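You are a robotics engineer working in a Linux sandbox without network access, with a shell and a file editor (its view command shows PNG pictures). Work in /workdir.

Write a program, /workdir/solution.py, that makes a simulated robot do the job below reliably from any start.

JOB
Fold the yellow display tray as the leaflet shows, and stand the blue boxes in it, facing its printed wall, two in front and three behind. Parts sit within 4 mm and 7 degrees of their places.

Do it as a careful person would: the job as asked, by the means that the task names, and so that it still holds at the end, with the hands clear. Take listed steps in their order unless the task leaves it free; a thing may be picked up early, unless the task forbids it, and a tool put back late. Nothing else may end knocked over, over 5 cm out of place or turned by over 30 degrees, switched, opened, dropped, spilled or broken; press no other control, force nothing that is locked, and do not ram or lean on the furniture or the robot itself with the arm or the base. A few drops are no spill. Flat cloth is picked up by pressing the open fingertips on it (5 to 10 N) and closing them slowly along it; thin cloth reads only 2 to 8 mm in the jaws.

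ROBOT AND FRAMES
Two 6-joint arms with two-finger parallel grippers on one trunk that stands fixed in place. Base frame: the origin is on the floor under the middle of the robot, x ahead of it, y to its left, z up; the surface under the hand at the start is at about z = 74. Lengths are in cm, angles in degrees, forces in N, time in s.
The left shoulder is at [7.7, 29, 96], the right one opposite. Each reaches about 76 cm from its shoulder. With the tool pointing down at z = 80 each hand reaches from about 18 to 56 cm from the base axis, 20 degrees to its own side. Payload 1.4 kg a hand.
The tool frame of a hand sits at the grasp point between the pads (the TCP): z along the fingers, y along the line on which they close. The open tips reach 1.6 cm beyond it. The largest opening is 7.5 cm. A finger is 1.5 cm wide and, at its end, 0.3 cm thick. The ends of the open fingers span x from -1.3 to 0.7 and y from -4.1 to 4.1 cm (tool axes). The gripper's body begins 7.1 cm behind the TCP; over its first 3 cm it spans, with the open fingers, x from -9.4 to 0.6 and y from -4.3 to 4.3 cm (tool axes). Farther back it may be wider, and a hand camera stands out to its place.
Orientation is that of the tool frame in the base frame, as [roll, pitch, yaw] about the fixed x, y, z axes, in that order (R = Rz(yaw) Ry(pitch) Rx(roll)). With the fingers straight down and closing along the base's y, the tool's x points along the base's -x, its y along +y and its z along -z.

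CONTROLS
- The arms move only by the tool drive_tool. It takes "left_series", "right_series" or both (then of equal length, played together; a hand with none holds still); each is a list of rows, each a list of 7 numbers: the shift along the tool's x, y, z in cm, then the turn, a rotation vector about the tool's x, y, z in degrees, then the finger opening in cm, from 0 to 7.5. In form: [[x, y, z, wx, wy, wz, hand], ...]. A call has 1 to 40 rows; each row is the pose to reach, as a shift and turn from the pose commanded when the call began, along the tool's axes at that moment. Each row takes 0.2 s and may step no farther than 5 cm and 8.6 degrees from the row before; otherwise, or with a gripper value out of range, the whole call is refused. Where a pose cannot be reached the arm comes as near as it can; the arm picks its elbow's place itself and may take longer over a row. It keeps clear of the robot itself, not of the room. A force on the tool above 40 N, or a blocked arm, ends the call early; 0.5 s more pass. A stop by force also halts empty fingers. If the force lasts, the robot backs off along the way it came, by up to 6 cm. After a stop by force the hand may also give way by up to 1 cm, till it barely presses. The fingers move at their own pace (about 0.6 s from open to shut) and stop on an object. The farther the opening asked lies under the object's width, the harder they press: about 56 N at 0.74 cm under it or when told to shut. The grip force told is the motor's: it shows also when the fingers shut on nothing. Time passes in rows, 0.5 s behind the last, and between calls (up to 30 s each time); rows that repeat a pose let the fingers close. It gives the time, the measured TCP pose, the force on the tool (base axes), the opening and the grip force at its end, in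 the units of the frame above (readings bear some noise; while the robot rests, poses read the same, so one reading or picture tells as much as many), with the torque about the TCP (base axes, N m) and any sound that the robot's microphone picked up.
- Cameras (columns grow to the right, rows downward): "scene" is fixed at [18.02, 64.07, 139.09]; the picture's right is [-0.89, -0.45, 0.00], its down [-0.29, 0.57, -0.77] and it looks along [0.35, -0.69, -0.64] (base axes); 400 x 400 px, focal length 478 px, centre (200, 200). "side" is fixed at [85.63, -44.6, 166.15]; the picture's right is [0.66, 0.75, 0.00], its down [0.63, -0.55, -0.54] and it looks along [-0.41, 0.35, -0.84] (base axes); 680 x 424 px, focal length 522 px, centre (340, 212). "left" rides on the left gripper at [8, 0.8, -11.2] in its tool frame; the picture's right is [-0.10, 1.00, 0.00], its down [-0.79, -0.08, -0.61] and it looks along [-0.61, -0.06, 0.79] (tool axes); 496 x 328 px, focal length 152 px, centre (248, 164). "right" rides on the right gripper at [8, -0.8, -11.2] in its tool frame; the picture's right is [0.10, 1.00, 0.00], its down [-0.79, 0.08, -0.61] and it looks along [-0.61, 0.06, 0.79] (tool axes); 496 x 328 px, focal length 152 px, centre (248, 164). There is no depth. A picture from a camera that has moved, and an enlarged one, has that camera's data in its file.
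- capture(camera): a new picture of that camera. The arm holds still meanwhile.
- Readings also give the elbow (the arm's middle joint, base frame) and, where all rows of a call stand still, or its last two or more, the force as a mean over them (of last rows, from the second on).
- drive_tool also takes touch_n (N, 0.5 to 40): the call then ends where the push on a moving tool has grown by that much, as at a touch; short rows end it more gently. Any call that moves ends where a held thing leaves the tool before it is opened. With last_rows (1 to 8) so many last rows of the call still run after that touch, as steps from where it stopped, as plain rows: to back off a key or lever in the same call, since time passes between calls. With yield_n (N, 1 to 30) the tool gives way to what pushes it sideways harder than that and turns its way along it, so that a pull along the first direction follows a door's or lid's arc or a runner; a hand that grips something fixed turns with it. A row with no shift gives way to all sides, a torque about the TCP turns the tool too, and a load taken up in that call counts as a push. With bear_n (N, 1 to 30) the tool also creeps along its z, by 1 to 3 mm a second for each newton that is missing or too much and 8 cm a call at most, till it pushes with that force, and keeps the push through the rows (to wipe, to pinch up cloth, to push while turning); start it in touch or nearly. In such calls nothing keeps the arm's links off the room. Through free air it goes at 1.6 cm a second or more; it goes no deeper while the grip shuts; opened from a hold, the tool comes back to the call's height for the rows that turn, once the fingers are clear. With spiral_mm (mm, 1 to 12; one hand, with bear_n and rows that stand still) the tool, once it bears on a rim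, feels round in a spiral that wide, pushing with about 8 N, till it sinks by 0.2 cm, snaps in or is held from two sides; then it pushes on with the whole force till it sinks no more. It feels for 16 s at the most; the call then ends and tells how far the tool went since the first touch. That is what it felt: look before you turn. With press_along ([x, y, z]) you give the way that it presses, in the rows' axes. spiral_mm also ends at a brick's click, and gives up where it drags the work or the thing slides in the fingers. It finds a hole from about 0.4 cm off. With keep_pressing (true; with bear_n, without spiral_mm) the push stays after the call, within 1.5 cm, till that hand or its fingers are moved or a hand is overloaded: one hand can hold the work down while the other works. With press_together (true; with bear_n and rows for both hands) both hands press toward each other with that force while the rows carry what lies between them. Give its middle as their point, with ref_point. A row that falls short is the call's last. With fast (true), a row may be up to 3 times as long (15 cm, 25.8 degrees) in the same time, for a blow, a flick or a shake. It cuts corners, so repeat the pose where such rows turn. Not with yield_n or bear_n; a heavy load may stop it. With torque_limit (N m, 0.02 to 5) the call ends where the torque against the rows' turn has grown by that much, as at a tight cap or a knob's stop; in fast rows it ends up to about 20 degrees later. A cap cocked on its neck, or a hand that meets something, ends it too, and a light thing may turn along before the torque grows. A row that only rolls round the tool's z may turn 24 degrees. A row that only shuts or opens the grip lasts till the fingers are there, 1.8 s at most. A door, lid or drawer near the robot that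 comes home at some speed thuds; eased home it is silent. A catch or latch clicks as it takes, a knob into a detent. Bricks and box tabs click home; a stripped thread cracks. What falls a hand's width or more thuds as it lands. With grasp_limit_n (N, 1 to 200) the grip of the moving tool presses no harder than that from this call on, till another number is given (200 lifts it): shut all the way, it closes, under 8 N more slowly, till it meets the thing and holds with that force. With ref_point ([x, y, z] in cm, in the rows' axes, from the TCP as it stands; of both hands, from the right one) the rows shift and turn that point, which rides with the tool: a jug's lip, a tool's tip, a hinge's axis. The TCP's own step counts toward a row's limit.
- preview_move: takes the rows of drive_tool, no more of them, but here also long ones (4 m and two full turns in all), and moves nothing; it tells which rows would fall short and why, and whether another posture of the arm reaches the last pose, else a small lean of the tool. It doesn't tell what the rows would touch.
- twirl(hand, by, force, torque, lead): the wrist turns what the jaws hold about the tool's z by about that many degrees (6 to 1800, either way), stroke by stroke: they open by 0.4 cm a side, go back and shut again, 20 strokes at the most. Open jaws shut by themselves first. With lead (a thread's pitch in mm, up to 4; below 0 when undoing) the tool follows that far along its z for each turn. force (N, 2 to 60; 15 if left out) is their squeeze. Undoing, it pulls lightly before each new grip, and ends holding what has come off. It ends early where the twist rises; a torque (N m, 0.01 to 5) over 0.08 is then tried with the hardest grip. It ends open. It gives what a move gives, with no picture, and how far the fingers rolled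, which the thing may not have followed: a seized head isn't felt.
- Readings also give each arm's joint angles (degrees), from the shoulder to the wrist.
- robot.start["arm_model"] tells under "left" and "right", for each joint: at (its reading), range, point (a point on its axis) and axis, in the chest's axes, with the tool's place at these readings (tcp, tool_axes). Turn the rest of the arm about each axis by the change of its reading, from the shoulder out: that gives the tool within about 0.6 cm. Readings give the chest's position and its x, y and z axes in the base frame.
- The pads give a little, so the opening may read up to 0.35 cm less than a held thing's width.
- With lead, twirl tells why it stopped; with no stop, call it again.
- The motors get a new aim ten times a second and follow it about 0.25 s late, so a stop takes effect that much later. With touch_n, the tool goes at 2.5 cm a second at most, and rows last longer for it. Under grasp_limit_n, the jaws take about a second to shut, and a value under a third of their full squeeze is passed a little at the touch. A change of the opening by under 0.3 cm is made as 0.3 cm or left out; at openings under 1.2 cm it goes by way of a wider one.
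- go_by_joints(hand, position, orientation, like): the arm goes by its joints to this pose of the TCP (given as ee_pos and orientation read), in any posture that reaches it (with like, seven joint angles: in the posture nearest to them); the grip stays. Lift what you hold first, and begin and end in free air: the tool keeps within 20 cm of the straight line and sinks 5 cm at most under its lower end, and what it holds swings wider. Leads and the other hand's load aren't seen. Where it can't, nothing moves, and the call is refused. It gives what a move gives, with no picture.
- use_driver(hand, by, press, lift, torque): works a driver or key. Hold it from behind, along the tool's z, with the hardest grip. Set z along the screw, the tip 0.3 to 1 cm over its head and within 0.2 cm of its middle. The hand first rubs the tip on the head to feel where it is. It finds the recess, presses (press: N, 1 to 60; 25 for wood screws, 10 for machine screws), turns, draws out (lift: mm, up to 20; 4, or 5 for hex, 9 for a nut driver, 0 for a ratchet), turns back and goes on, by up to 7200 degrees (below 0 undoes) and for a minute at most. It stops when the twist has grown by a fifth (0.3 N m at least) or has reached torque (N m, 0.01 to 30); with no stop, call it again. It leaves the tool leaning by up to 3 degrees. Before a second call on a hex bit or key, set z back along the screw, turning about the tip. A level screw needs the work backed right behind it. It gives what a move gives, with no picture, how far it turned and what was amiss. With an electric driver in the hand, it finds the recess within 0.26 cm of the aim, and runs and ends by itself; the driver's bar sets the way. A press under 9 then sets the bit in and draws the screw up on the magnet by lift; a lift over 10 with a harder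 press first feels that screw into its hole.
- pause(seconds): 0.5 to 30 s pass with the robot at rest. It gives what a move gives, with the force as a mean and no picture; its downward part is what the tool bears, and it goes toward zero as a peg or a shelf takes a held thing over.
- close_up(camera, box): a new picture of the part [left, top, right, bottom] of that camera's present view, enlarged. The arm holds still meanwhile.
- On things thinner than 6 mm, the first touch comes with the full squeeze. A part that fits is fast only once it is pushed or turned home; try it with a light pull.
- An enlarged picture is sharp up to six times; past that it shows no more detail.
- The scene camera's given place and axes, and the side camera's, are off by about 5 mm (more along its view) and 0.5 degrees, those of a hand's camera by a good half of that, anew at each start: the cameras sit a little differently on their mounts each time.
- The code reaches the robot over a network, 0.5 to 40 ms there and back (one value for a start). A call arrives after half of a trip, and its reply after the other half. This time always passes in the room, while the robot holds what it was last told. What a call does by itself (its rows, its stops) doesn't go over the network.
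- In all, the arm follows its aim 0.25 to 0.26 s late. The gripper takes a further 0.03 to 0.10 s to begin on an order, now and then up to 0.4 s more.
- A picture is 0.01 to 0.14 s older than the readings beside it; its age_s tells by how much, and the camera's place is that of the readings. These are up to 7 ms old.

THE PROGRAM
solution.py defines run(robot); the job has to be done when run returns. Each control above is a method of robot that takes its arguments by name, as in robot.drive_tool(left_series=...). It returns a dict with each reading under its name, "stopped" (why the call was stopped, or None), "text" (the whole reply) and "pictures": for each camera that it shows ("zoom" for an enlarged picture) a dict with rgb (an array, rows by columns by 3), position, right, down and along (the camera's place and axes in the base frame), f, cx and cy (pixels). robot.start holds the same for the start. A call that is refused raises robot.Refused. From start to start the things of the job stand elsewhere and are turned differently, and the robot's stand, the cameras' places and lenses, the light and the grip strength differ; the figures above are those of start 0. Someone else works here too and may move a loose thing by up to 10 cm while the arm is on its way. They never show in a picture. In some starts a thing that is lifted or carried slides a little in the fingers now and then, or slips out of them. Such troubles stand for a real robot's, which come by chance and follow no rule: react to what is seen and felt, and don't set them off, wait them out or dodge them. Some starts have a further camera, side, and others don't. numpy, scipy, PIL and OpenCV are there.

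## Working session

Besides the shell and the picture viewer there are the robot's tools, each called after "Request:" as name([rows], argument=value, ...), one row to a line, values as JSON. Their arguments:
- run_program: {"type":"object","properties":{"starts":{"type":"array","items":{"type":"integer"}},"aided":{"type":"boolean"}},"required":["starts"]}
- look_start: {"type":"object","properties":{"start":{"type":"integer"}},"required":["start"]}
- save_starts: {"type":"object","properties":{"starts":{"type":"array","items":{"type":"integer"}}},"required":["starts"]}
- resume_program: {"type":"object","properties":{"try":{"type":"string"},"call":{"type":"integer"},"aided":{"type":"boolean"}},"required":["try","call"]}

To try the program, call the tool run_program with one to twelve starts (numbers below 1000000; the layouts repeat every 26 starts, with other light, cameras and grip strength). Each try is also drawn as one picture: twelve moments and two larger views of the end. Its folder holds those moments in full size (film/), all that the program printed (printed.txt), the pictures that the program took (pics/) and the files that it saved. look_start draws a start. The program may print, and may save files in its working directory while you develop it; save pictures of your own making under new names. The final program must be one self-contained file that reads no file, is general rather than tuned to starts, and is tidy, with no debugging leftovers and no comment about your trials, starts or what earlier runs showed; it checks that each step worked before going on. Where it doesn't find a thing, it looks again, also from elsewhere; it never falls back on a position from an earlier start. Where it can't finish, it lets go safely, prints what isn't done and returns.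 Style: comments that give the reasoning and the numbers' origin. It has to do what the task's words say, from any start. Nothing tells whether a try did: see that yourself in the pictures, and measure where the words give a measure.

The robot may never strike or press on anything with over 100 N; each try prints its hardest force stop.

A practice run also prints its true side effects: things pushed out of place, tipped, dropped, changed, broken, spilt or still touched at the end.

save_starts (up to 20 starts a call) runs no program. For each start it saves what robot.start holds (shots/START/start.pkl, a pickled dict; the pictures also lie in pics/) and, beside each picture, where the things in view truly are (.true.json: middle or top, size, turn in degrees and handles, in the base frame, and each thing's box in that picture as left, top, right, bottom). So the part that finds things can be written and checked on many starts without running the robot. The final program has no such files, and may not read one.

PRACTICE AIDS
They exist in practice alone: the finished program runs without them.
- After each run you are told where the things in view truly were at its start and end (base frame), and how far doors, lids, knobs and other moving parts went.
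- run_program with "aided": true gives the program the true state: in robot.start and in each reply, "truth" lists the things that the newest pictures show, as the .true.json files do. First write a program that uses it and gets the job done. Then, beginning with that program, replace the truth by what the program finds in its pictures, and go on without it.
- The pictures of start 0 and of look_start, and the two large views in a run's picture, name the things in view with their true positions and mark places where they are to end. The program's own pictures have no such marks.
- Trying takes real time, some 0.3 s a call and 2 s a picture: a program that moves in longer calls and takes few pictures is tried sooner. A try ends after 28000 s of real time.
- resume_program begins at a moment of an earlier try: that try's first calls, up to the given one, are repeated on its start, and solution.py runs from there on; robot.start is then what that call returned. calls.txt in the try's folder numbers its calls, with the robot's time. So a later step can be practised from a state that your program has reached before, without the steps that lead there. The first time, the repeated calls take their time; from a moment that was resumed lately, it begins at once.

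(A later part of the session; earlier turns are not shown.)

```bash
cd /workdir && sed -n 420,510p prog/p2.py; cat prog/p3.py
```

```text
    def best_views(self, views):
        """The four nearest views that show most of it."""
        return sorted(views, key=lambda view: np.prod(self.blue_share(view)) ** 2
                      / np.linalg.norm(view.origin - self.middle))[-4:]

    def measured(self, views, reach=1.5, above=None, lean=0.05):
        """This box moved onto its edges in the views, with the share of its outline that met
        one. It stays level on what it rests on, unless lean (degrees) frees it."""
        found = fit(lambda x: [self.moved(x).corners()], np.zeros(6),
                    [2, 2, lean / 10, lean, lean, 20], views, BLUE, reach, above)
        box = self.moved(found.x)
        sure = np.sqrt(np.diag(found.covariance))[:2].max() < 0.3 and found.matched >= 12
        box.share = found.share if sure else 0.0
        return box

    def whiteness(self, view, points):
        """The red light from points given in the box's frame: blue card has hardly any."""
        pixels = view.pixels(self.middle + points @ self.R.T).astype(np.float32)
        return cv2.remap(view.rgb[..., 0], pixels[..., 0], pixels[..., 1], cv2.INTER_CUBIC)

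    def by_name(self, view):
        """This box moved so that the white name lies along the middle of its top, and turned so
        that it reads from its -y side; None if the view does not show the name well."""
        box = self
        x, y = np.meshgrid(np.arange(-3, 3.01, 0.04), np.arange(-1.4, 1.41, 0.04))
        for band in (0.9, 0.6, 0.45):
            ink = box.whiteness(view, np.dstack([x, y, np.full_like(x, BOX[2] / 2)]))
            ink = cv2.morphologyEx(ink, cv2.MORPH_TOPHAT, np.ones((27, 1))) * (np.abs(y) < band)
            level = np.median(ink.max(0))
            inked = np.clip(3 * ink.max(0) / (level + 1) - 1, 0, 1)
            inked = cv2.morphologyEx(inked[None], cv2.MORPH_CLOSE, np.ones((1, 7)))[0]
            inked = np.r_[np.minimum.accumulate(inked[75::-1])[:0:-1], np.minimum.accumulate(inked[75:])]
            ink = np.maximum(ink - 0.2 * level, 0) * inked + 1e-9
            line = np.polyfit(x.ravel(), y.ravel(), 2, w=np.sqrt(ink.ravel()))
            along = inked @ x[0] / (inked.sum() + 1e-9)
            box = box.moved(np.r_[box.R @ [along, np.average(y, weights=ink), 0],
                                  box.R[:, 2] * np.degrees(line[1] + 2 * line[0] * along)])
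        height = np.sqrt(np.average((y - np.polyval(line, x)) ** 2, weights=ink))
        if level < 15 or abs(0.04 * inked.sum() - self.NAME) > 0.25 or height > 0.2:
            return None
        # The tall letters stand at both ends, so the line through the ink curves up there.
        box.read += np.clip(line[0] / 0.009, -1, 1)
        if box.read < 0:
            box.read, box.R = -box.read, box.R @ rot(Z, 180)
        return box.moved(np.r_[-self.NAME_Y * box.R[:, 1], 0, 0, 0])


def box_near(spot, views):
    """The box that best fits the edges about a spot, in any turn; standing if that fits well."""
    views = Box.resting(spot, 0).best_views(views)
    best = None
    for posture in Box.POSTURES:
        fits = [Box.resting(spot, yaw, posture).measured(views, 2.0) for yaw in range(-180, 0, 30)]
        box = max(fits, key=lambda box: box.share)
        if best is None or box.share > best.share + 0.1:
            best = box
        if best.share > 0.8:
            break
    return best


def find_boxes(views, where, known, count):
    """Up to count boxes on the cells of the map named by where, other than the known ones.
    Each view votes on the space over the table: a box's volume is blue from all sides."""
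    worth = np.array([0, -0.2, -1.5, -1, 1], np.float32)  # by the pixel's kind; print is plain
    space = MAP + np.array([0.9, 2.7, 4.5, 6.2, 7.6])[:, None, None, None] * Z
    pixels = [view.pixels(space) for view in views]
    found, where = [], where.copy()
    for _ in range(count + 4):
        taken = [box.corners(0.4) for box in known + found]
        votes = sum(worth[view.kind_at(at, view.kind * (1 - view.silhouette(taken)))]
                    for view, at in zip(views, pixels))
        tall, low = (cv2.blur(layer.mean(0), (7, 7)) for layer in (votes, votes[:2]))
        score = np.maximum(tall, 0.7 * low) * where
        if len(found) == count or score.max() < 0.25:
            break
        spot = MAP[np.unravel_index(score.argmax(), score.shape)]
        where &= np.linalg.norm(MAP - spot, axis=-1) > 3
        box = box_near(spot, views)
        if box.share > 0.55 and all(other.distance(box.middle) > 1.5 for other in known + found):
            for view in box.best_views(views) if box.standing else ():
                named = box.by_name(view)
                if named:  # several views place it better than one, so take only which way it reads
                    box.read, box.R = named.read, box.R @ rot(Z, 180 * (named.R[:, 0] @ box.R[:, 0] < 0))
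            found.append(box)
    return found


# ---------------------------------------------------------------- the bench

# Where the tray is folded: near enough for the wrists to roll over both long walls, far enough
# for the hand cameras to stay off the robot's stand.
HOME = np.array([36.5, -1.5, -94.0])
# What the hands sweep below a box's height while they fold, in the tray's frame.
ELBOW_ROOM = [strip(-24, 15.5, 24, 15.5), strip(-36, 7.5, 36, 7.5) + 4 * Y]
OVER_BOXES = TABLE_Z + 11.5  # fingertips this high pass over everything on the table

# Views for the right hand, mirrored for the left: x, distance from the middle, z, heading,
# tilt, roll. They move every joint widely, and the first three cover that side of the table.
LOOKS = [(36, 28, 92, 20, 0, 0), (49, 29, 91, 0, 15, 0), (47, 16, 88, 85, 5, -10),
         (44, 8, 86, 90, 10, -30), (40, 10, 93, 15, 10, 0), (37, 6, 86, 0, 32, 0),
         (40, 2, 86, -40, 10, 10), (39, 10, 86, 0, 5, 30), (40, 16, 86, 0, 8, -15)]


def cloud(parts):
    """Points all over some convex parts: along the lines between each two of their corners."""
    return np.vstack([np.linspace(part[a], part[b], 12).reshape(-1, 3) for part in parts
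                      for a, b in [np.triu_indices(len(part), 1)]])


def distance_map(mask):
    """Each cell's distance from the nearest cell of a mask on the table's map."""
    return CELL * cv2.distanceTransform((mask == 0).astype(np.uint8), cv2.DIST_L2, 5)


def footprint(parts):
    return fill(MAP.shape, [cells(part) for part in parts]) > 0


class Bench:
    """What is known of the table, the tray and the boxes, and the looks that keep it true."""

    def __init__(self, robot):
        self.body = Body(robot)
        self.arms = self.body.arms
        self.tray = Tray([*MAP.mean((0, 1))[:2], -90])
        self.boxes = []
        self.open = np.zeros(MAP.shape[:2], bool)  # where bare table or the flat blank was seen

    def rise(self, *arms):
        """Take the push off, then go straight up. A loaded arm is a bent spring: let go of what
        it leans on, it would strike the table."""
        self.body.move({arm: [arm.now._replace(gap=arm.aim.gap)] for arm in arms})
        paths = {}
        for arm in arms:
            up = arm.aim.raised(max(0, OVER_BOXES - arm.aim.p[2]))
            inward = (arm.chain.points[0] - up.p) * [1, 1, 0]
            ways = [up._replace(p=up.p + share * inward) for share in (0, 0.05, 0.1, -0.05, 0.2)]
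            way = next((pose for pose in ways if arm.reaches(pose, room=0.5)), up)
            paths[arm] = [arm.aim.toward(up, 0.2), way]
        self.body.move(paths, step=2.0)

    def park(self, *arms):
        goals = {arm: Pose(np.array([30.0, -38 * arm.sx, 92]), facing(0)) for arm in arms}
        goals = {arm: goal for arm, goal in goals.items() if np.linalg.norm(arm.aim.p - goal.p) > 2}
        low = [arm for arm in goals if arm.aim.p[2] < OVER_BOXES - 0.5]
        if low:
            self.rise(*low)
        if goals:
            self.body.travel(goals)

    def reach_over(self, arm, pose):
        """Go to a pose in free air, with the other arm out of the way."""
        self.park(self.arms[-arm.sx])
        if arm.aim.p[2] < min(OVER_BOXES, pose.p[2]) - 1.5:
            self.rise(arm)
        self.body.travel({arm: pose})

    def tour(self, looks):
        views = []
        for sx, arm in self.arms.items():
            for x, out, z, heading, tilt, roll in looks:
                pose = Pose(np.array([x, -sx * out, z], float), facing(sx * heading, tilt, sx * roll))
                if arm.reaches(pose):
                    self.reach_over(arm, pose)
                    views.append(self.body.look(arm))
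        return views

    def survey(self):
        """Calibrate the arms on the blank, map the table and find the boxes."""
        self.park(*self.arms.values())
        for _ in range(3):  # the views disagree if the blank is moved meanwhile
            views = self.tour(LOOKS)
            self.tray = Tray([*MAP.mean((0, 1))[:2], -90])
            self.tray.search(views[1::3], np.arange(-90, 90, 5))
            if calibrate(self.body, views, self.tray):
                break
            for arm in self.arms.values():
                arm.errors = np.zeros(18)
        else:
            raise Trouble("the flat blank was not found")
        for arm in self.arms.values():
            arm.aim = arm.pose_at(arm.aim_q)
        green = sum(view.kind_at(view.pixels(MAP)) == GREEN for view in views) >= 2
        near = distance_map(np.pad(green | footprint(self.tray.parts()), 20)) < 7
        self.open = (distance_map(~near) >= 7)[20:-20, 20:-20]  # with what the boxes hide
        self.open &= MAP[..., 0] > STAND[0]
        self.count_boxes(views)

    def count_boxes(self, views=None):
        """Find all five boxes; those that are still where they were keep what is known of them."""
        for looks in (LOOKS[:3], LOOKS[3:], LOOKS):
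            views = views or self.tour(looks)
            self.see_tray(views[2::3])
            kept = []
            for box in self.boxes:
                blue, seen = np.sum([box.blue_share(view) for view in box.best_views(views)], 0)
                if blue > 0.7 * seen > 0:
                    kept.append(box)
            self.boxes = kept + find_boxes(views, self.open, kept, len(PLACES) - len(kept))
            if len(self.boxes) == len(PLACES):
                return
            views = None
        raise Trouble(f"only {len(self.boxes)} boxes were found")

    def see_tray(self, views, options=()):
        """Follow the tray in these views, or else look for it from elsewhere."""
        if not (self.tray.follow(views, options) or self.tray.follow(self.tour(LOOKS[2:5:2]), options)):
            raise Trouble("the tray was lost from sight")

    def floor_under(self, point):
        return CARD if (np.abs(self.tray.local(point)[:2]) < [END_X[0], WALL_Y]).all() else 0.0

    def place(self, index):
        return Box.resting(self.tray.point((*PLACES[index], 0)), self.tray.yaw, floor=CARD)


# ---------------------------------------------------------------- moving boxes

class Grasp(namedtuple("Grasp", "arm p R width")):
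    """A hand's pose in a box's frame, and the box's width between the jaws."""

    def on(self, box, gap=0.0):
        return Pose(box.middle + box.R @ self.p, box.R @ self.R, gap)

    def holding(self, hand):
        R = hand.R @ self.R.T
        return Box(hand.p - R @ self.p, R)


class Porter:
    """Plans and makes the moves of boxes."""

    GRIP = 10.0   # N: holds the 110 g many times over and spares the carton
    WEIGHT = 1.1  # N

    def __init__(self, bench):
        self.bench, self.body = bench, bench.body

    def obstacles(self, box):
        others = [other.corners() for other in self.bench.boxes if other is not box]
        points = cloud(self.bench.tray.parts() + others)
        return points[points[:, 2] > TABLE_Z + 0.6]

    def opening(self, grasp, box):
        """In the tray the rows stand 2.5 cm apart, which leaves the fingers little room."""
        return min(7.5, grasp.width + (1.1 if self.bench.floor_under(box.middle) else 2.2))

    @staticmethod
    def has_room(arm, pose, obstacles):
        balls = hand_balls(pose)
        return ((balls[:, 2] - balls[:, 3]).min() > TABLE_Z + 0.2
                and arm.reaches(pose)
                and (cdist(balls[:, :3], obstacles).min(1) - balls[:, 3]).min() > 0.1)

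    def grasps(self, box, obstacles):
        """The ways to take a box 1.8 cm under its top, the most upright first. Leaning the
        fingers about the jaws' line gains reach, and lets a fallen box be stood up."""
        found = []
        for tilt in (0, 15, 30, 42, 52) if box.standing else (60, 70, 90, 45, 30, 105, 120, 15, 135):
            for turn, arm in itertools.product((0, 180, 90, 270), self.bench.arms.values()):
                R = facing(turn, tilt)
                grasp = Grasp(arm, (BOX[2] / 2 - 1.8) * Z + R[:, 2], R, BOX[0 if turn % 180 else 1])
                pose = grasp.on(box, self.opening(grasp, box))
                if self.has_room(arm, pose, obstacles) and arm.reaches(self.over(pose)):
                    found.append(grasp)
        return found

    @staticmethod
    def over(pose):
        return pose.raised(max(4, OVER_BOXES - pose.p[2]))

    def route(self, grasp, box, goal, obstacles):
        """The hand's poses from over a box to over its goal, as low as the way allows, or None."""
        arm, start, end = grasp.arm, grasp.on(box), grasp.on(goal)
        if not (self.has_room(arm, grasp.on(goal, self.opening(grasp, goal)), obstacles)
                and arm.reaches(self.over(end))):
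            return None

        def heading(pose):  # counted from the arm's own direction, as the last joint's stops are
            radial = turn_between(Z, X, pose.p - arm.chain.points[0])
            return radial + wrap(turn_between(Z, Y, pose.R[:, 1]) - radial)

        turn = heading(end) - heading(start)
        unturned = end._replace(R=rot(Z, -turn) @ end.R)
        level = [start.toward(unturned, t) for t in np.linspace(0, 1, 13)]
        level = [pose._replace(R=rot(Z, turn * i / 12) @ pose.R, load=np.r_[self.WEIGHT * Z, 0, 0, 0])
                 for i, pose in enumerate(level)]

        def clear(pose):
            return (grasp.holding(pose).distance(obstacles).min() > 0.9
                    and self.has_room(arm, pose, obstacles))

        # Lifts that pass over the blank, a wall, a box. One that slips out low stays upright.
        lifts = (1.5 if box.standing else 3.5, 7.0, 9.7)
        least = [next((lift for lift in lifts if clear(pose.raised(lift))), lifts[-1]) for pose in level]
        way = [pose.raised(max(least[max(0, i - 1):i + 2])) for i, pose in enumerate(level)]
        return way if all(map(clear, way)) else None

    def plan(self, box, goals):
        """The first of the goals that the box can be carried to, with the grasp for it."""
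        obstacles = self.obstacles(box)
        grasps = self.grasps(box, obstacles)
        for goal in goals if grasps else ():
            for grasp in grasps:
                slim = grasp.width == BOX[1] and -grasp.R[2, 2] > cos(35)  # as the tray needs it
                if (slim or not self.bench.floor_under(goal.middle)) and self.route(grasp, box, goal, obstacles):
                    return grasp, goal
        return None

    def spots(self, box, keep_out):
        """Free spots on the table, the nearest first, and those last that would hinder folding."""
        bench = self.bench
        others = footprint([other.corners() for other in bench.boxes if other is not box])
        edge = distance_map(~bench.open)
        free = ((edge > 4.5) & (np.roll(edge, -10, 0) > 4.5)  # the hand overhangs toward the leaflet
                & (distance_map(others) > 6)
                & (distance_map(keep_out | footprint(bench.tray.parts())) > 4.2))
        hinders = distance_map(footprint([Tray(HOME).point(part) for part in ELBOW_ROOM])) < 6
        out = np.min([np.linalg.norm((MAP - arm.chain.points[0])[..., :2], axis=-1)
                      for arm in bench.arms.values()], 0)
        cost = (np.linalg.norm(MAP - box.middle, axis=-1) + 80 * hinders * (not bench.tray.locked[3])
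                + 2 * np.abs(out - np.clip(out, 22, 47)))  # the span of an upright hand
        spots, cost = MAP[::3, ::3][free[::3, ::3]], cost[::3, ::3][free[::3, ::3]]
        return spots[np.argsort(cost)]

    def waiting_places(self, box, keep_out):
        """Places from which one hand can later take the box straight into the tray."""
        obstacles = self.obstacles(box)
        for spot in self.spots(box, keep_out)[:400]:
            arm = self.bench.arms[1 if spot[1] < HOME[1] else -1]
            radial = turn_between(Z, X, spot - arm.chain.points[0])
            for heading in radial + arm.sx * np.array([0, 30, -30, 60, -60, 90]):
                hands = (Pose(spot + 5.5 * Z, facing(heading, tilt), 6) for tilt in (0, 15, 30))
                if any(self.has_room(arm, hand, obstacles) and arm.reaches(hand.raised(10.5), room=8)
                       for hand in hands):
                    yield Box.resting(spot, heading + 90 + 90 * arm.sx)

    def lying_places(self, box, keep_out):
        """Places near an arm, with the top pointing away, from which a fallen box can be stood up."""
        up = np.eye(3)[np.abs(box.R[2, :2]).argmax()]
        up *= np.sign(box.R[2] @ up)
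        for spot, arm in itertools.product(self.spots(box, keep_out), self.bench.arms.values()):
            out = (spot - arm.chain.points[0]) * [1, 1, 0]
            if 27 < np.linalg.norm(out) < 39 and np.linalg.norm(spot - box.middle) > 4:
                yield Box.resting(spot, turn_between(Z, X, out), np.array([Z, np.cross(up, Z), up]))

    def measure(self, box, view):
        """Update a box from a near view; returns whether it is there."""
        box.looks += 1
        inside = self.bench.floor_under(box.middle)
        # The tray's walls hide what is lower than they are.
        seen = box.measured([view], 1.2, WALL + 0.5 if inside and box.standing else None)
        named = (seen if seen.share > 0.4 else box).by_name(view) if box.standing else None
        if not named and seen.share < 0.55:
            return False
        seen = named or seen
        box.middle, box.R, box.read = seen.middle, seen.R, seen.read
        return True

    def approach(self, box, goals):
        """Hover over a box until a look from there confirms the plan for it."""
        for _ in range(5):
            plan = self.plan(box, goals())
            if not plan:
                return None
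            arm = plan[0].arm
            hover = self.over(plan[0].on(box, 7.5))
            self.bench.reach_over(arm, hover)
            before = Box(box.middle, box.R)
            if not self.measure(box, self.body.look(arm)):
                raise Trouble("a box is not where it was")
            if np.abs(box.corners() - before.corners()).max() < 1.0 and next(iter(goals()), None):
                return plan
        raise Trouble("a box could not be measured")

    def lower(self, arm, pose):
        """Go down to a pose, taking out on the last centimetre what the arm is off sideways."""
        self.body.move({arm: [pose.raised(0.9)]}, step=1.0)
        off = arm.aim.p - arm.now.p
        if off[2] < -0.7 or np.linalg.norm(off[:2]) > 0.9:
            raise Trouble("something is in the hand's way")
        self.body.move({arm: [pose._replace(p=pose.p + off * [0.8, 0.8, 0])]}, step=0.4)

    def carry(self, box, goals):
        """Take a box to the first of goals() that can be reached; returns whether there was one."""
        plan = self.approach(box, goals)
        if not plan:
            return False
        (grasp, goal), body, obstacles = plan, self.body, self.obstacles(box)
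        arm, way = grasp.arm, self.route(grasp, box, goal, obstacles)
        if not way:
            return False
        pose = grasp.on(box, self.opening(grasp, box))
        body.move({arm: [pose.raised(4)] * 2}, step=2.0)
        self.lower(arm, pose)
        body.move({arm: [arm.aim._replace(gap=0.0)] * 6}, grip=self.GRIP)
        self.check_hold(grasp)
        grasp = grasp._replace(p=grasp.p + box.R[2] * (arm.now.p - pose.p)[2])
        body.move({arm: way[:1]}, step=1.5)
        body.move({arm: way[1:] + way[-1:]}, step=2.5, turn=8.0)
        self.check_hold(grasp)
        view = body.look(arm)
        if self.bench.floor_under(goal.middle):
            if not self.bench.tray.follow([view]):
                raise Trouble("the tray is not where it was")
            goal = next(iter(goals()))
        grasp = self.as_held(grasp, view)
        pose = grasp.on(goal)._replace(load=way[-1].load)
        body.move({arm: [pose.raised(way[-1].p[2] - plan[0].on(goal).p[2])]})
        self.lower(arm, pose.raised(-0.1))
        self.check_hold(grasp)
        self.release(arm, self.opening(grasp, goal))
        box.middle, box.R = goal.middle, goal.R
        view = body.look(arm)
        if self.bench.floor_under(goal.middle):
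            self.bench.see_tray([view])
        if not self.measure(box, view):
            raise Trouble("a box did not stay where it was put")
        return True

    @staticmethod
    def check_hold(grasp):
        if not -0.6 < grasp.arm.width - grasp.width < 0.5:
            raise Trouble("a box is not in the jaws")

    @staticmethod
    def as_held(grasp, view):
        """The grasp as the hand's camera shows it: a box may slide and turn between the pads."""
        hand, box = view.hand, grasp.holding(view.hand)
        named = box.by_name(view)
        if named:
            box.middle += hand.R @ ((named.middle - box.middle) @ hand.R * [1, 0, 1])

        def slid(x):
            turn = rot(hand.R[:, 1], x[2])
            return Box(hand.p + turn @ (box.middle - hand.p) + hand.R @ [x[0], 0, x[1]], turn @ box.R)

        found = fit(lambda x: [slid(x).corners()], np.zeros(3), [0.3, 0.2, 3], [view], BLUE)
        if found.share > 0.6 and np.abs(slid(found.x).corners() - box.corners()).max() > 0.7:
            box = slid(found.x)
        return grasp._replace(p=box.R.T @ (hand.p - box.middle), R=box.R.T @ hand.R)

    def release(self, arm, opening):
        pose = Pose(arm.aim.p, arm.aim.R, opening)
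        self.body.move({arm: [pose._replace(gap=0.0)] + [pose] * 3 + [pose.raised(3.5)]
                        + [self.over(pose)._replace(gap=7.5)] * 3})

    def set_aside(self, box, keep_out):
        if not (self.carry(box, lambda: self.waiting_places(box, keep_out))
                or not box.standing and self.carry(box, lambda: self.lying_places(box, keep_out))):
            raise Trouble("a box cannot be moved from where it is")

    def clear(self, keep_out):
        """Set aside every box that stands on these cells of the map."""
        for _ in range(2 * len(PLACES)):
            boxes = [box for box in self.bench.boxes if (footprint([box.corners()]) & keep_out).any()]
            if not boxes:
                return
            self.set_aside(max(boxes, key=lambda box: (bool(self.grasps(box, self.obstacles(box))),
                                                       box.middle[0])), keep_out)
        raise Trouble("boxes remain in the way")
```

```bash
cd /workdir && cat prog/p4.py prog/p5.py
```

```text
# ---------------------------------------------------------------- folding

def finger_at(point, R, side, gap, force=(0, 0, 0), moment=(0, 0, 0), width=None, edge=0.0):
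    """The pose that puts one finger's end at a point and loads it there: the finger that lies
    toward side. width is the jaws' true opening where card holds them apart."""
    width = gap if width is None else width
    lever = np.sign(R[:, 1] @ side) * width / 2 * R[:, 1] + edge * R[:, 0]
    return Pose(point - lever, R, gap, np.r_[force, np.cross(lever, force) + moment])


class Folder:
    """The folding moves, all written for the right hand in the tray's frame and mirrored.

    A crease springs back to about 0.6 * (its largest angle - 15), so whatever has to stand by
    itself is folded to 150 degrees or more first."""

    ACROSS = facing(90, 6)   # jaws along the tray; the slight tilt sets the pads' corners down
    ALONG = facing(180, 6)   # jaws across the tray
    CORNER = 0.45            # from the middle of a finger's end to that corner

    # Ways of the finger nearer the tray's middle round an end wall, as (distance beyond the end's
    # crease, height, roll, opening, force outward, force upward).
    # Under the bent flap, then up and in till the outer wall stands against the ears:
    LIFT = [(9.3, 0.7, 38, 0, -0.5, 0), (6.6, 0.7, 38, 0, -2, 0), (6.2, 2.2, 35, 0, -1, 1.5),
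            (5.3, 3.8, 28, 0, -1.5, 1.5), (4, 5.2, 22, 0, -2, 1.5), (2.1, 6.2, 15, 0, -2.5, 1),
            (-0.4, 6.5, 10, 0, -3.5, 0)]
    # Of the two creases on top the outer is the stiffer, and gives only to a push right by it:
    BREAK = [(-0.7, 6.1, 10, 0, -6, -12), (-1.1, 5.3, 10, 0, -3, -16), (-1.8, 4, 10, 0, 2, -8),
             (-1.8, 5.5, 10, 0, 0, -2), (0, 7.2, 20, 0, -2, 0), (2.2, 7.5, 30, 0, -1, 0),
             (5.5, 7, 38, 0, 0, 0), (5.5, 9, 38, 4.4, 0, 0)]
    # One finger rolls the inner wall down while the other backs the outer wall:
    ROLL = [(2, 8, 38, 4.4, -1, 0), (-1, 7.2, 36, 4.6, -1.5, -1.5), (-2.8, 5.6, 30, 4.6, -1.5, -2),
            (-3.2, 4.2, 18, 4.4, -1, -3), (-3.2, 2.2, 0, 3.7, 0, -2)]
    # The jaws shut while they rise a little, which keeps the tabs from jamming on the floor:
    SQUEEZE = ([(-2.2, 2.2, 2, 2.5, 0, -1)] * 2 + [(-1.4, 2.4, 4, 1.6, 0, 0)] * 2
               + [(-0.85, 2.6, 2, 0.9, 0, 0)] * 2 + [(-0.55, 2.6, 0, 0.3, 0, 0)] * 4
               + [(-0.55, 1.6, -4, 0.3, 0, -12)] * 2)

    def __init__(self, bench, porter):
        self.bench, self.porter, self.body, self.arms = bench, porter, bench.body, bench.arms

    @property
    def tray(self):
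        return self.bench.tray

    def move(self, sx, poses, **how):
        self.body.move({self.arms[sx]: [self.tray.pose(sx, pose) for pose in poses]}, **how)

    def travel(self, sx, pose):
        self.body.travel({self.arms[sx]: self.tray.pose(sx, pose)})

    def reaches(self, sx, pose, room=5.0):
        return self.arms[sx].reaches(self.tray.pose(sx, pose), room=room)

    def lag(self, sx):
        """Where the fingertips are, from where they were sent, in the mirrored tray's frame."""
        arm = self.arms[sx]
        return (arm.now.p - arm.aim.p) @ self.tray.R * [sx, 1, 1]

    def look(self, sx, options=()):
        """Look at the tray, and at whether a box has been put in the way. A panel's angle shows
        only from beyond its edge, so the camera goes out over both corners of one end."""
        arm, bench, views = self.arms[sx], self.bench, []
        if arm.aim.p[2] < TABLE_Z + 6.5:
            bench.rise(arm)
        corners = [Pose(np.array([19.0, -7.0, 13.0]), facing(130, 5, 15)),
                   Pose(np.array([17.0, 16.0, 11.5]), facing(175, 5, -15))]
        frame = self.tray if self.at_home(2) else Tray(HOME)
        for pose in sorted((frame.pose(sx, corner) for corner in corners),
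                           key=lambda pose: -np.trace(pose.R.T @ arm.aim.R)):
            self.body.travel({arm: pose})
            views.append(self.body.look(arm))
        bench.see_tray(views, options)
        if find_boxes(views, self.elbow_room(), bench.boxes, 1):
            bench.count_boxes()

    def elbow_room(self):
        return footprint([self.tray.point(part) for part in ELBOW_ROOM])

    def at_home(self, slack=1.0):
        return (np.abs(self.tray.state[:3] - HOME) < slack * np.array([1.2, 2.0, 3.0])).all()

    def make_room(self):
        """See that the tray is at home, with no box in the hands' way."""
        for attempt in range(6):
            if self.at_home(1 if 0 < attempt < 3 else 2):
                self.porter.clear(self.elbow_room())
                return
            self.slide_home()
        raise Trouble("the tray would not slide")

    def slide_home(self):
        """Both hands press on the card and draw it along: the pads grip it better than it grips
        the table. To turn it they have to be far apart, on the end walls where those lie flat."""
        start = self.tray.state
        stages = [Tray(np.r_[start[:3] + t * (HOME - start[:3]), start[3:]])
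                  for t in np.linspace(0, 1, 9)]
        swept = footprint([part for stage in stages for part in stage.parts()])
        self.porter.clear(distance_map(swept) < 1.5)
        near = -4.0 if start[Tray.WALLS[-1]] < 5 else -1.0
        paths = {}
        for sx, arm in self.arms.items():
            spot = np.array([14.0 if start[Tray.ENDS[sx][0]] < 10 else 7.0, near, 0.3])
            ways = ([stage.pose(sx, Pose(spot, facing(90, tilt, 10)))
                     for stage, tilt in zip(stages, np.linspace(first, 5, 9))]
                    for first in (5, 15, 25, 35, 45))
            way = next((way for way in ways if arm.reaches(way[0].raised(11), *way)), None)
            if not way:
                raise Trouble("the tray is out of reach")
            run = way[-1].p - way[0].p
            drag = np.r_[3 * run / max(np.linalg.norm(run), 0.7) - 8 * Z, 0, 0, 0]
            paths[arm] = ([way[0].raised(11), way[0].raised(1.5), way[0],
                           way[0]._replace(load=drag * [0, 0, 1, 0, 0, 0])]
                          + [pose._replace(load=drag) for pose in way[1:]] + [way[-1]] * 2)
        low = [arm for arm in paths if arm.aim.p[2] < OVER_BOXES - 1]
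        if low:
            self.bench.rise(*low)
        self.body.travel({arm: path[0] for arm, path in paths.items()})
        self.body.move({arm: path[1:2] for arm, path in paths.items()}, step=2.0)
        self.body.move({arm: path[2:] for arm, path in paths.items()}, step=0.7)
        self.bench.rise(*paths)
        self.look(1)

    def hold(self, sx, x, y):
        """Pin the floor with shut fingers, unless they do so already."""
        arm = self.arms[sx]
        pose = Pose(np.array([x, y, 0.3]), facing(90, 5, 15))
        if arm.aim.load[2] < -10 and np.linalg.norm(arm.aim.p - self.tray.pose(sx, pose).p) < 1:
            return
        if arm.aim.p[2] < TABLE_Z + 9:
            self.bench.rise(arm)
        self.travel(sx, pose.raised(11))
        self.move(sx, [pose.raised(1.5)], step=2.0)
        self.move(sx, [pose, pose._replace(load=np.r_[-20 * Z, 0, 0, 0])], step=0.7)

    def pinch_up(self, sx, crease, out, R, length, angle, roll, stiffness):
        """Lift a panel that lies too low to get a finger under. One finger pins the card just
        inside the crease, the other is drawn against the panel's edge, and the hand rolls about
        the first. stiffness (N cm a radian) is the moment that the roll is given."""
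        arm, axis = self.arms[sx], np.cross(out, Z)
        pin, span = crease - 0.9 * out, length * cos(angle) + 0.9
        gap = min(7.4, span + 0.8)
        heel = 4.0 if angle < 4 else 0.0  # N on the outer finger, lest it ride over the edge

        def at(point, turn, gap, force=(0, 0, 0), moment=0.0, width=None):
            return finger_at(point, rot(axis, turn) @ R, -out, gap, force, moment * axis, width,
                             self.CORNER)

        def pinned():
            hand = arm.now
            ends = [self.tray.local(hand.p + hand.R @ [self.CORNER, s * arm.width / 2, 0])
                    * [sx, 1, 0] + CARD * Z for s in SIDES]
            return min(ends, key=lambda end: end @ out)

        down = -(20 + heel) * Z
        self.travel(sx, at(pin + 7 * Z, -2, gap))
        self.move(sx, [at(pin + 1.5 * Z, -2, gap)], step=2.0)
        self.move(sx, [at(pin, -2, gap), at(pin, -2, gap, down, -heel * gap)], step=0.8)
        self.move(sx, [at(pin, -2, 0.0, down, -heel * span, span)] * 6, grip=12)
        width = arm.width
        if width < span - 1.0:  # the finger missed the edge
            roll = 0
        else:
            while not self.reaches(sx, at(pin, roll, 0.0, width=width), 6) and roll > 10:
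                roll -= 1
            self.move(sx, [at(pin, r, 0.0, (-3 * out - 20 * Z) * np.interp(angle + r, [30, 60], [1, 0.7]),
                              stiffness * np.radians(min(r + 2, 0.4 * (angle + r) + 7)), width)
                           for r in np.linspace(0, roll, 8)], turn=4.0)
        # Opening while rolling back, still pinning, lets the panel go without shoving the tray.
        width, pin = arm.width, pinned()
        gaps = np.linspace(width, min(7.4, max(width + 2.5, span - 0.5)), 6)
        self.move(sx, [at(pin, r, g, -8 * Z) for r, g in zip(np.linspace(roll, roll / 2, 6), gaps)][1:],
                  turn=7.0)
        pin = pinned()
        self.move(sx, [at(pin, roll / 2, gaps[-1]), at(pin + Z, roll / 2, gaps[-1]),
                       at(pin + 7 * Z, 0, gaps[-1])], step=2.0)

    def flap_height(self, sx):
        """How high the underside of an end flap's free edge is."""
        return self.tray.end_parts(sx)[2][4:, 2].min()

    def bend_flap(self, sx):
        """Crease an end flap while the blank is flat, so that a finger can get under it later."""
        inner = Tray.ENDS[sx][2]
        self.pinch_up(sx, np.array([16.9, 0, CARD]), X, self.ACROSS, 5.6,
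                      max(0, self.tray.state[inner]), 52, 35)
        self.look(sx, [(inner, [20, 0, 10, 30])])

    def raise_wall(self, sy):
        """Take a long wall one stage further, with the right hand while the left one holds."""
        wall = Tray.WALLS[sy]
        angle = max(0, self.tray.state[wall])
        # The fingers are wedges that widen away from the robot: the back wall must pass them.
        self.hold(-1, 8, -2.5 if sy > 0 else 1)
        ears = []
        if angle < 21:
            self.pinch_up(1, np.array([7, sy * WALL_Y, CARD]), sy * Y, self.ALONG, WALL, angle,
                          28 if angle < 6 else 52, 55)
        elif angle < 58:
            self.wring_wall(sy, angle)
        else:
            self.press_wall_over(sy, angle)
            ears = [(Tray.EARS[sx, sy], [-35, -15, 0]) for sx in SIDES]  # the ends push them out
        self.look(1, [(wall, np.arange(0, 101, 10))] + ears)

    def wring_wall(self, sy, angle):
        """Gather a half-raised wall upright between the jaws and roll it on to 140 degrees."""
        out, crease = sy * Y, np.array([7, sy * WALL_Y, CARD / 2])
        axis, pin = np.cross(out, Z), crease - 0.9 * out + CARD / 2 * Z
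        gap = min(7.4, WALL * cos(angle) + 2)

        def at(point, turn, gap, push=0.0):
            return finger_at(point, rot(axis, turn) @ self.ALONG, -out, gap, -push * Z, edge=self.CORNER)

        def astride(turn, share=1.0, gap=0.6, height=1.3):
            moment = share * 55 * np.radians(0.4 * (turn + 88) + 7) * axis
            return finger_at(crease + height * rot(axis, turn) @ Z, rot(axis, turn) @ self.ALONG,
                             -out, gap, moment=moment, width=0, edge=self.CORNER)

        self.travel(1, at(pin + 7 * Z, 0, gap))
        self.move(1, [at(pin, 0, gap), at(pin, 0, gap, 12)]
                  + [at(pin + 0.4 * out, turn, g, 12)
                     for g, turn in zip(np.linspace(gap - 1.5, 0.6, 8), (4, 8, 10, 10, 10, 8, 6, 4))]
                  + [at(pin + 0.4 * out, 4, 0.6, 6)] * 2, grip=40)
        if self.arms[1].width > 1.5:
            raise Trouble("a long wall did not come upright in the jaws")
        roll = next((r for r in range(55, 20, -1) if self.reaches(1, astride(r))), 20)
        self.move(1, [astride(r) for r in np.linspace(4, roll, 9)], turn=6.0)
        self.move(1, [astride(roll + t * (-8 - roll), 1 - t) for t in np.linspace(0, 1, 9)]
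                  + [astride(-8, 0, 2.5)] * 2 + [astride(-8, 0, 2.5, 7)], step=2.0, turn=8.0)

    def press_wall_over(self, sy, angle):
        """Push a standing wall on to 150 degrees with a fingertip, so that it comes back upright.
        From 137 degrees on its ears bear on the end flaps, which takes some 20 N more."""
        out, crease, radius = sy * Y, np.array([6, sy * WALL_Y, CARD / 2]), 4.4
        last, lead = 150 if angle < 78 else 153, np.zeros(3)

        def at(turn, moment=0.0, shift=np.zeros(3)):
            along, push = out * cos(turn) + Z * sin(turn), Z * cos(turn) - out * sin(turn)
            force = moment / radius * (push - 0.3 * along * np.clip((turn - 90) / 20, 0, 1))
            return finger_at(crease + radius * along - CARD / 2 * push + shift, self.ALONG, out, 3.2,
                             force, edge=self.CORNER)

        self.travel(1, at(angle - 15, 0, 4 * Z))
        self.move(1, [at(angle - 15)])
        for turn in (95, 110, 122, 134, 142, 146, last):
            moment = 55 * np.radians(min(turn - angle, 0.4 * turn + 7))
            self.move(1, [at(turn, moment * np.interp(turn, [134, 148], [0.6, 1.6]), lead)])
            lead = lead - 0.7 * out * (out @ (self.lag(1) + lead))  # keeps the tip on its arc
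        self.move(1, [at(turn, 0.67 * max(0, turn - 83)) for turn in np.linspace(last, 75, 8)[1:]]
                  + [at(75, 0, 4 * Z)], step=1.5)

    def turn_ear(self, sx, sy):
        """Take an ear by its end from above and swing it to 162 degrees."""
        arm, ear = self.arms[sx], Tray.EARS[sx, sy]
        radius, height = (5.2, 2.4) if sy < 0 else (5.4, 2.7)
        crease = np.array([EAR_X, sy * WALL_Y, CARD / 2 + height])

        def at(turn, gap=0.0, bent=0.0, hand_turn=None):
            hand_turn = turn if hand_turn is None else hand_turn
            load = np.r_[0, 0, -1.0 * (gap == 0 and turn > 40), 0, 0, -sy * 8 * np.radians(bent)]
            return Pose(crease + radius * rot(Z, -sy * turn) @ X,
                        facing(90 + sy * (90 - hand_turn)), gap, load)

        self.hold(-sx, 6.5, -0.6)
        angle = self.tray.state[ear]
        # Wide jaws gather an ear that points farther out than the wrist can turn.
        for first in np.arange(max(0, angle), 92, 2):
            wide = at(max(min(angle + 10, 0), angle, -30), 6.5, hand_turn=first)
            if self.reaches(sx, wide, 3):
                break
        self.travel(sx, wide.raised(6))
        self.move(sx, [wide, at(max(angle, first - 10), 3, hand_turn=first)] + [at(first)] * 9, grip=15)
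        reached = first
        for stage in (np.linspace(max(first, 15), 90, 6), (105, 120, 140, 162)):
            self.move(sx, [at(turn, bent=0.4 * turn + 9) for turn in stage])
            if not 0.1 < arm.width < 0.8:
                break
            reached = stage[-1]
        self.move(sx, [at(turn, bent=max(0, turn - 80)) for turn in np.linspace(stage[-1], 85, 7)]
                  + [at(83, 2.5)] * 3 + [at(83, 2.5).raised(6)])
        self.look(sx, [(ear, [max(angle, 0.57 * (reached - 15)), angle, -35, 0, 25])])

    def close_end(self, sx):
        """Raise an end wall, roll its inner wall over the ears and press the tabs home."""
        arm, end = self.arms[sx], Tray.ENDS[sx]

        def way(*points):  # 0.2 cm further out allows for the finger's thickness
            return [finger_at(np.array([END_X[0] + out + 0.2, 0, up]), facing(90, 5, roll), -X, gap,
                              (push_out, 0, push_up))
                    for out, up, roll, gap, push_out, push_up in points]

        self.hold(-sx, 6.5, -0.6)
        if self.tray.state[end[0]] < 80:
            self.travel(sx, *way((12.5, 11, 35, 0, 0, 0)))
            self.move(sx, way((12.5, 2.5, 35, 0, 0, 0)), step=2.0)
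            self.move(sx, way((12.5, 0.7, 35, 0, 0, 0), *self.LIFT), grip=40)
            self.move(sx, way(*self.BREAK))
            self.move(sx, way(*self.ROLL))
            self.move(sx, way(*self.SQUEEZE))
            self.body.move({arm: [arm.now._replace(gap=0.3)] * 2})  # unload before letting go
            height = self.tray.local(arm.now.p)[2]
            self.move(sx, way(*[(-2, height, 0, 3.5, 0, 0)] * 2, (-2, 12, 0, 3.5, 0, 0)))
            self.look(sx, [(end, [(90, 75, 105), (50, 50, 55), (50, 10, 30), (0, 0, 20)])])
        if self.tray.state[end[0]] >= 80 and self.press_home(sx):
            held = end + [Tray.EARS[sx, sy] for sy in SIDES]
            if self.tray.locked[Tray.ENDS[-sx][0]]:
                held += Tray.WALLS.values()
            self.tray.state[held], self.tray.locked[held] = 90, True
        self.look(sx, [] if self.tray.locked[end[0]] else [(end, [(90, 75, 105), (50, 50, 55)])])

    def press_home(self, sx):
        """Press on an end wall's top, a little harder each time, till its tabs click. The fingers'
        ends lie across the wall, which is the way that they slip off least."""
        arm = self.arms[sx]
        top = Pose(np.array([END_X[0] - 0.35, 0, 5.5]), facing(180), 1.5)
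        self.travel(sx, top.raised(4))
        self.move(sx, [top.raised(0.8)])
        lead = np.zeros(3)
        for push in (4, 9, 14, 18, 22):
            lead = (lead - 0.7 * (self.lag(sx) + lead)) * [1, 1, 0]
            self.move(sx, [top._replace(p=top.p + lead, load=np.r_[-push * Z, 0, 0, 0])], step=0.4)
            if self.lag(sx)[2] < -0.8 or push >= 18 and self.clicks() >= 2:
                break
        self.bench.rise(arm)
        return self.clicks() >= 2

    def clicks(self):
        """The tabs that have clicked since the last end was locked; an end has two."""
        locked = sum(self.tray.locked[Tray.ENDS[sx][0]] for sx in SIDES)
        return self.body.heard.count("click") - 2 * locked


# ---------------------------------------------------------------- the job

class Job:
    def __init__(self, robot):
        self.refused = robot.Refused
        self.bench = Bench(robot)
        self.porter = Porter(self.bench)
        self.folder = Folder(self.bench, self.porter)

    def let_go(self):
        """Set down what the hands hold, unload and open them, and lift them clear."""
        bench = self.bench
        for arm in bench.arms.values():
            if arm.aim.load[2] == Porter.WEIGHT and arm.width > 3:
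                while arm.aim.p[2] > max(TABLE_Z + 1, arm.now.p[2] - 0.7):
                    bench.body.move({arm: [arm.aim.raised(-1)]}, step=0.5)
            gap = min(7.5, arm.width + 1.2) if arm.width > 0.1 else 0.0
            bench.body.move({arm: [arm.now._replace(gap=arm.aim.gap)] + [arm.now._replace(gap=gap)] * 3})
        bench.park(*bench.arms.values())

    def until(self, what, done, step, tries):
        """Repeat a step till it is done. After any trouble, let go and look at everything anew."""
        why = "it did not hold"
        for _ in range(tries):
            if done():
                return
            try:
                step()
            except (Trouble, self.refused) as trouble:
                why = str(trouble)
                print(f"{what}: {why}; looking again")
                self.let_go()
                self.bench.count_boxes()
        if not done():
            raise Trouble(f"{what} and all after it: {why}")

    def fold(self):
        folder, tray = self.folder, self.bench.tray

        def with_room(step, *sides):
            return lambda: (folder.make_room(), step(*sides))

        for sx in SIDES:
            self.until("creasing an end flap", lambda: folder.flap_height(sx) > 1.45,
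                       with_room(folder.bend_flap, sx), 8)
        for sy in SIDES:
            self.until("raising a long wall", lambda: tray.state[Tray.WALLS[sy]] > 85,
                       with_room(folder.raise_wall, sy), 12)
        for sx, sy in itertools.product((-1, 1), repeat=2):
            self.until("folding an ear in", lambda: tray.state[Tray.EARS[sx, sy]] > 70,
                       with_room(folder.turn_ear, sx, sy), 5)
        for sx in SIDES:
            self.until("locking an end wall", lambda: tray.locked[Tray.ENDS[sx][0]],
                       with_room(folder.close_end, sx), 5)

    def misfit(self, box, index):
        """How far a box is from a place, as a share of the 4 mm and 7 degrees allowed."""
        place = self.bench.place(index)
        return max(np.linalg.norm((box.middle - place.middle)[:2]) / 0.4,
                   abs(wrap(box.yaw - place.yaw, 360 if box.read > 0.7 else 180)) / 7,
                   0 if box.standing else np.inf)

    def next_place(self, misfit=0.55):
        """The first place in the leaflet's order that no box fills well."""
        return next((index for index in range(len(PLACES))
                     if min(self.misfit(box, index) for box in self.bench.boxes) > misfit), None)

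    def fill_next(self):
        bench, porter, index = self.bench, self.porter, self.next_place()
        place = bench.place(index)
        loose = [box for box in bench.boxes
                 if all(self.misfit(box, i) > 3 for i in range(len(PLACES)) if i != index)]
        loose.sort(key=lambda box: (not bench.floor_under(box.middle),
                                    np.linalg.norm(box.middle - place.middle)))
        box = loose[0]

        def goals():  # a box too far out to read its name is brought nearer first
            return [bench.place(index)] if box.read or box.looks != 1 else []

        if not porter.carry(box, goals):
            porter.set_aside(box, footprint([]))

    def run(self):
        self.bench.survey()
        self.fold()
        self.until("standing the boxes in the tray", lambda: self.next_place() is None,
                   self.fill_next, 25)
        self.bench.park(*self.bench.arms.values())


def run(robot):
    job = Job(robot)
    try:
        job.run()
        print("Done: the tray is locked and the five boxes stand in their places.")
    except (Trouble, robot.Refused) as trouble:
        print(f"Not done: {trouble}")
        job.let_go()
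```

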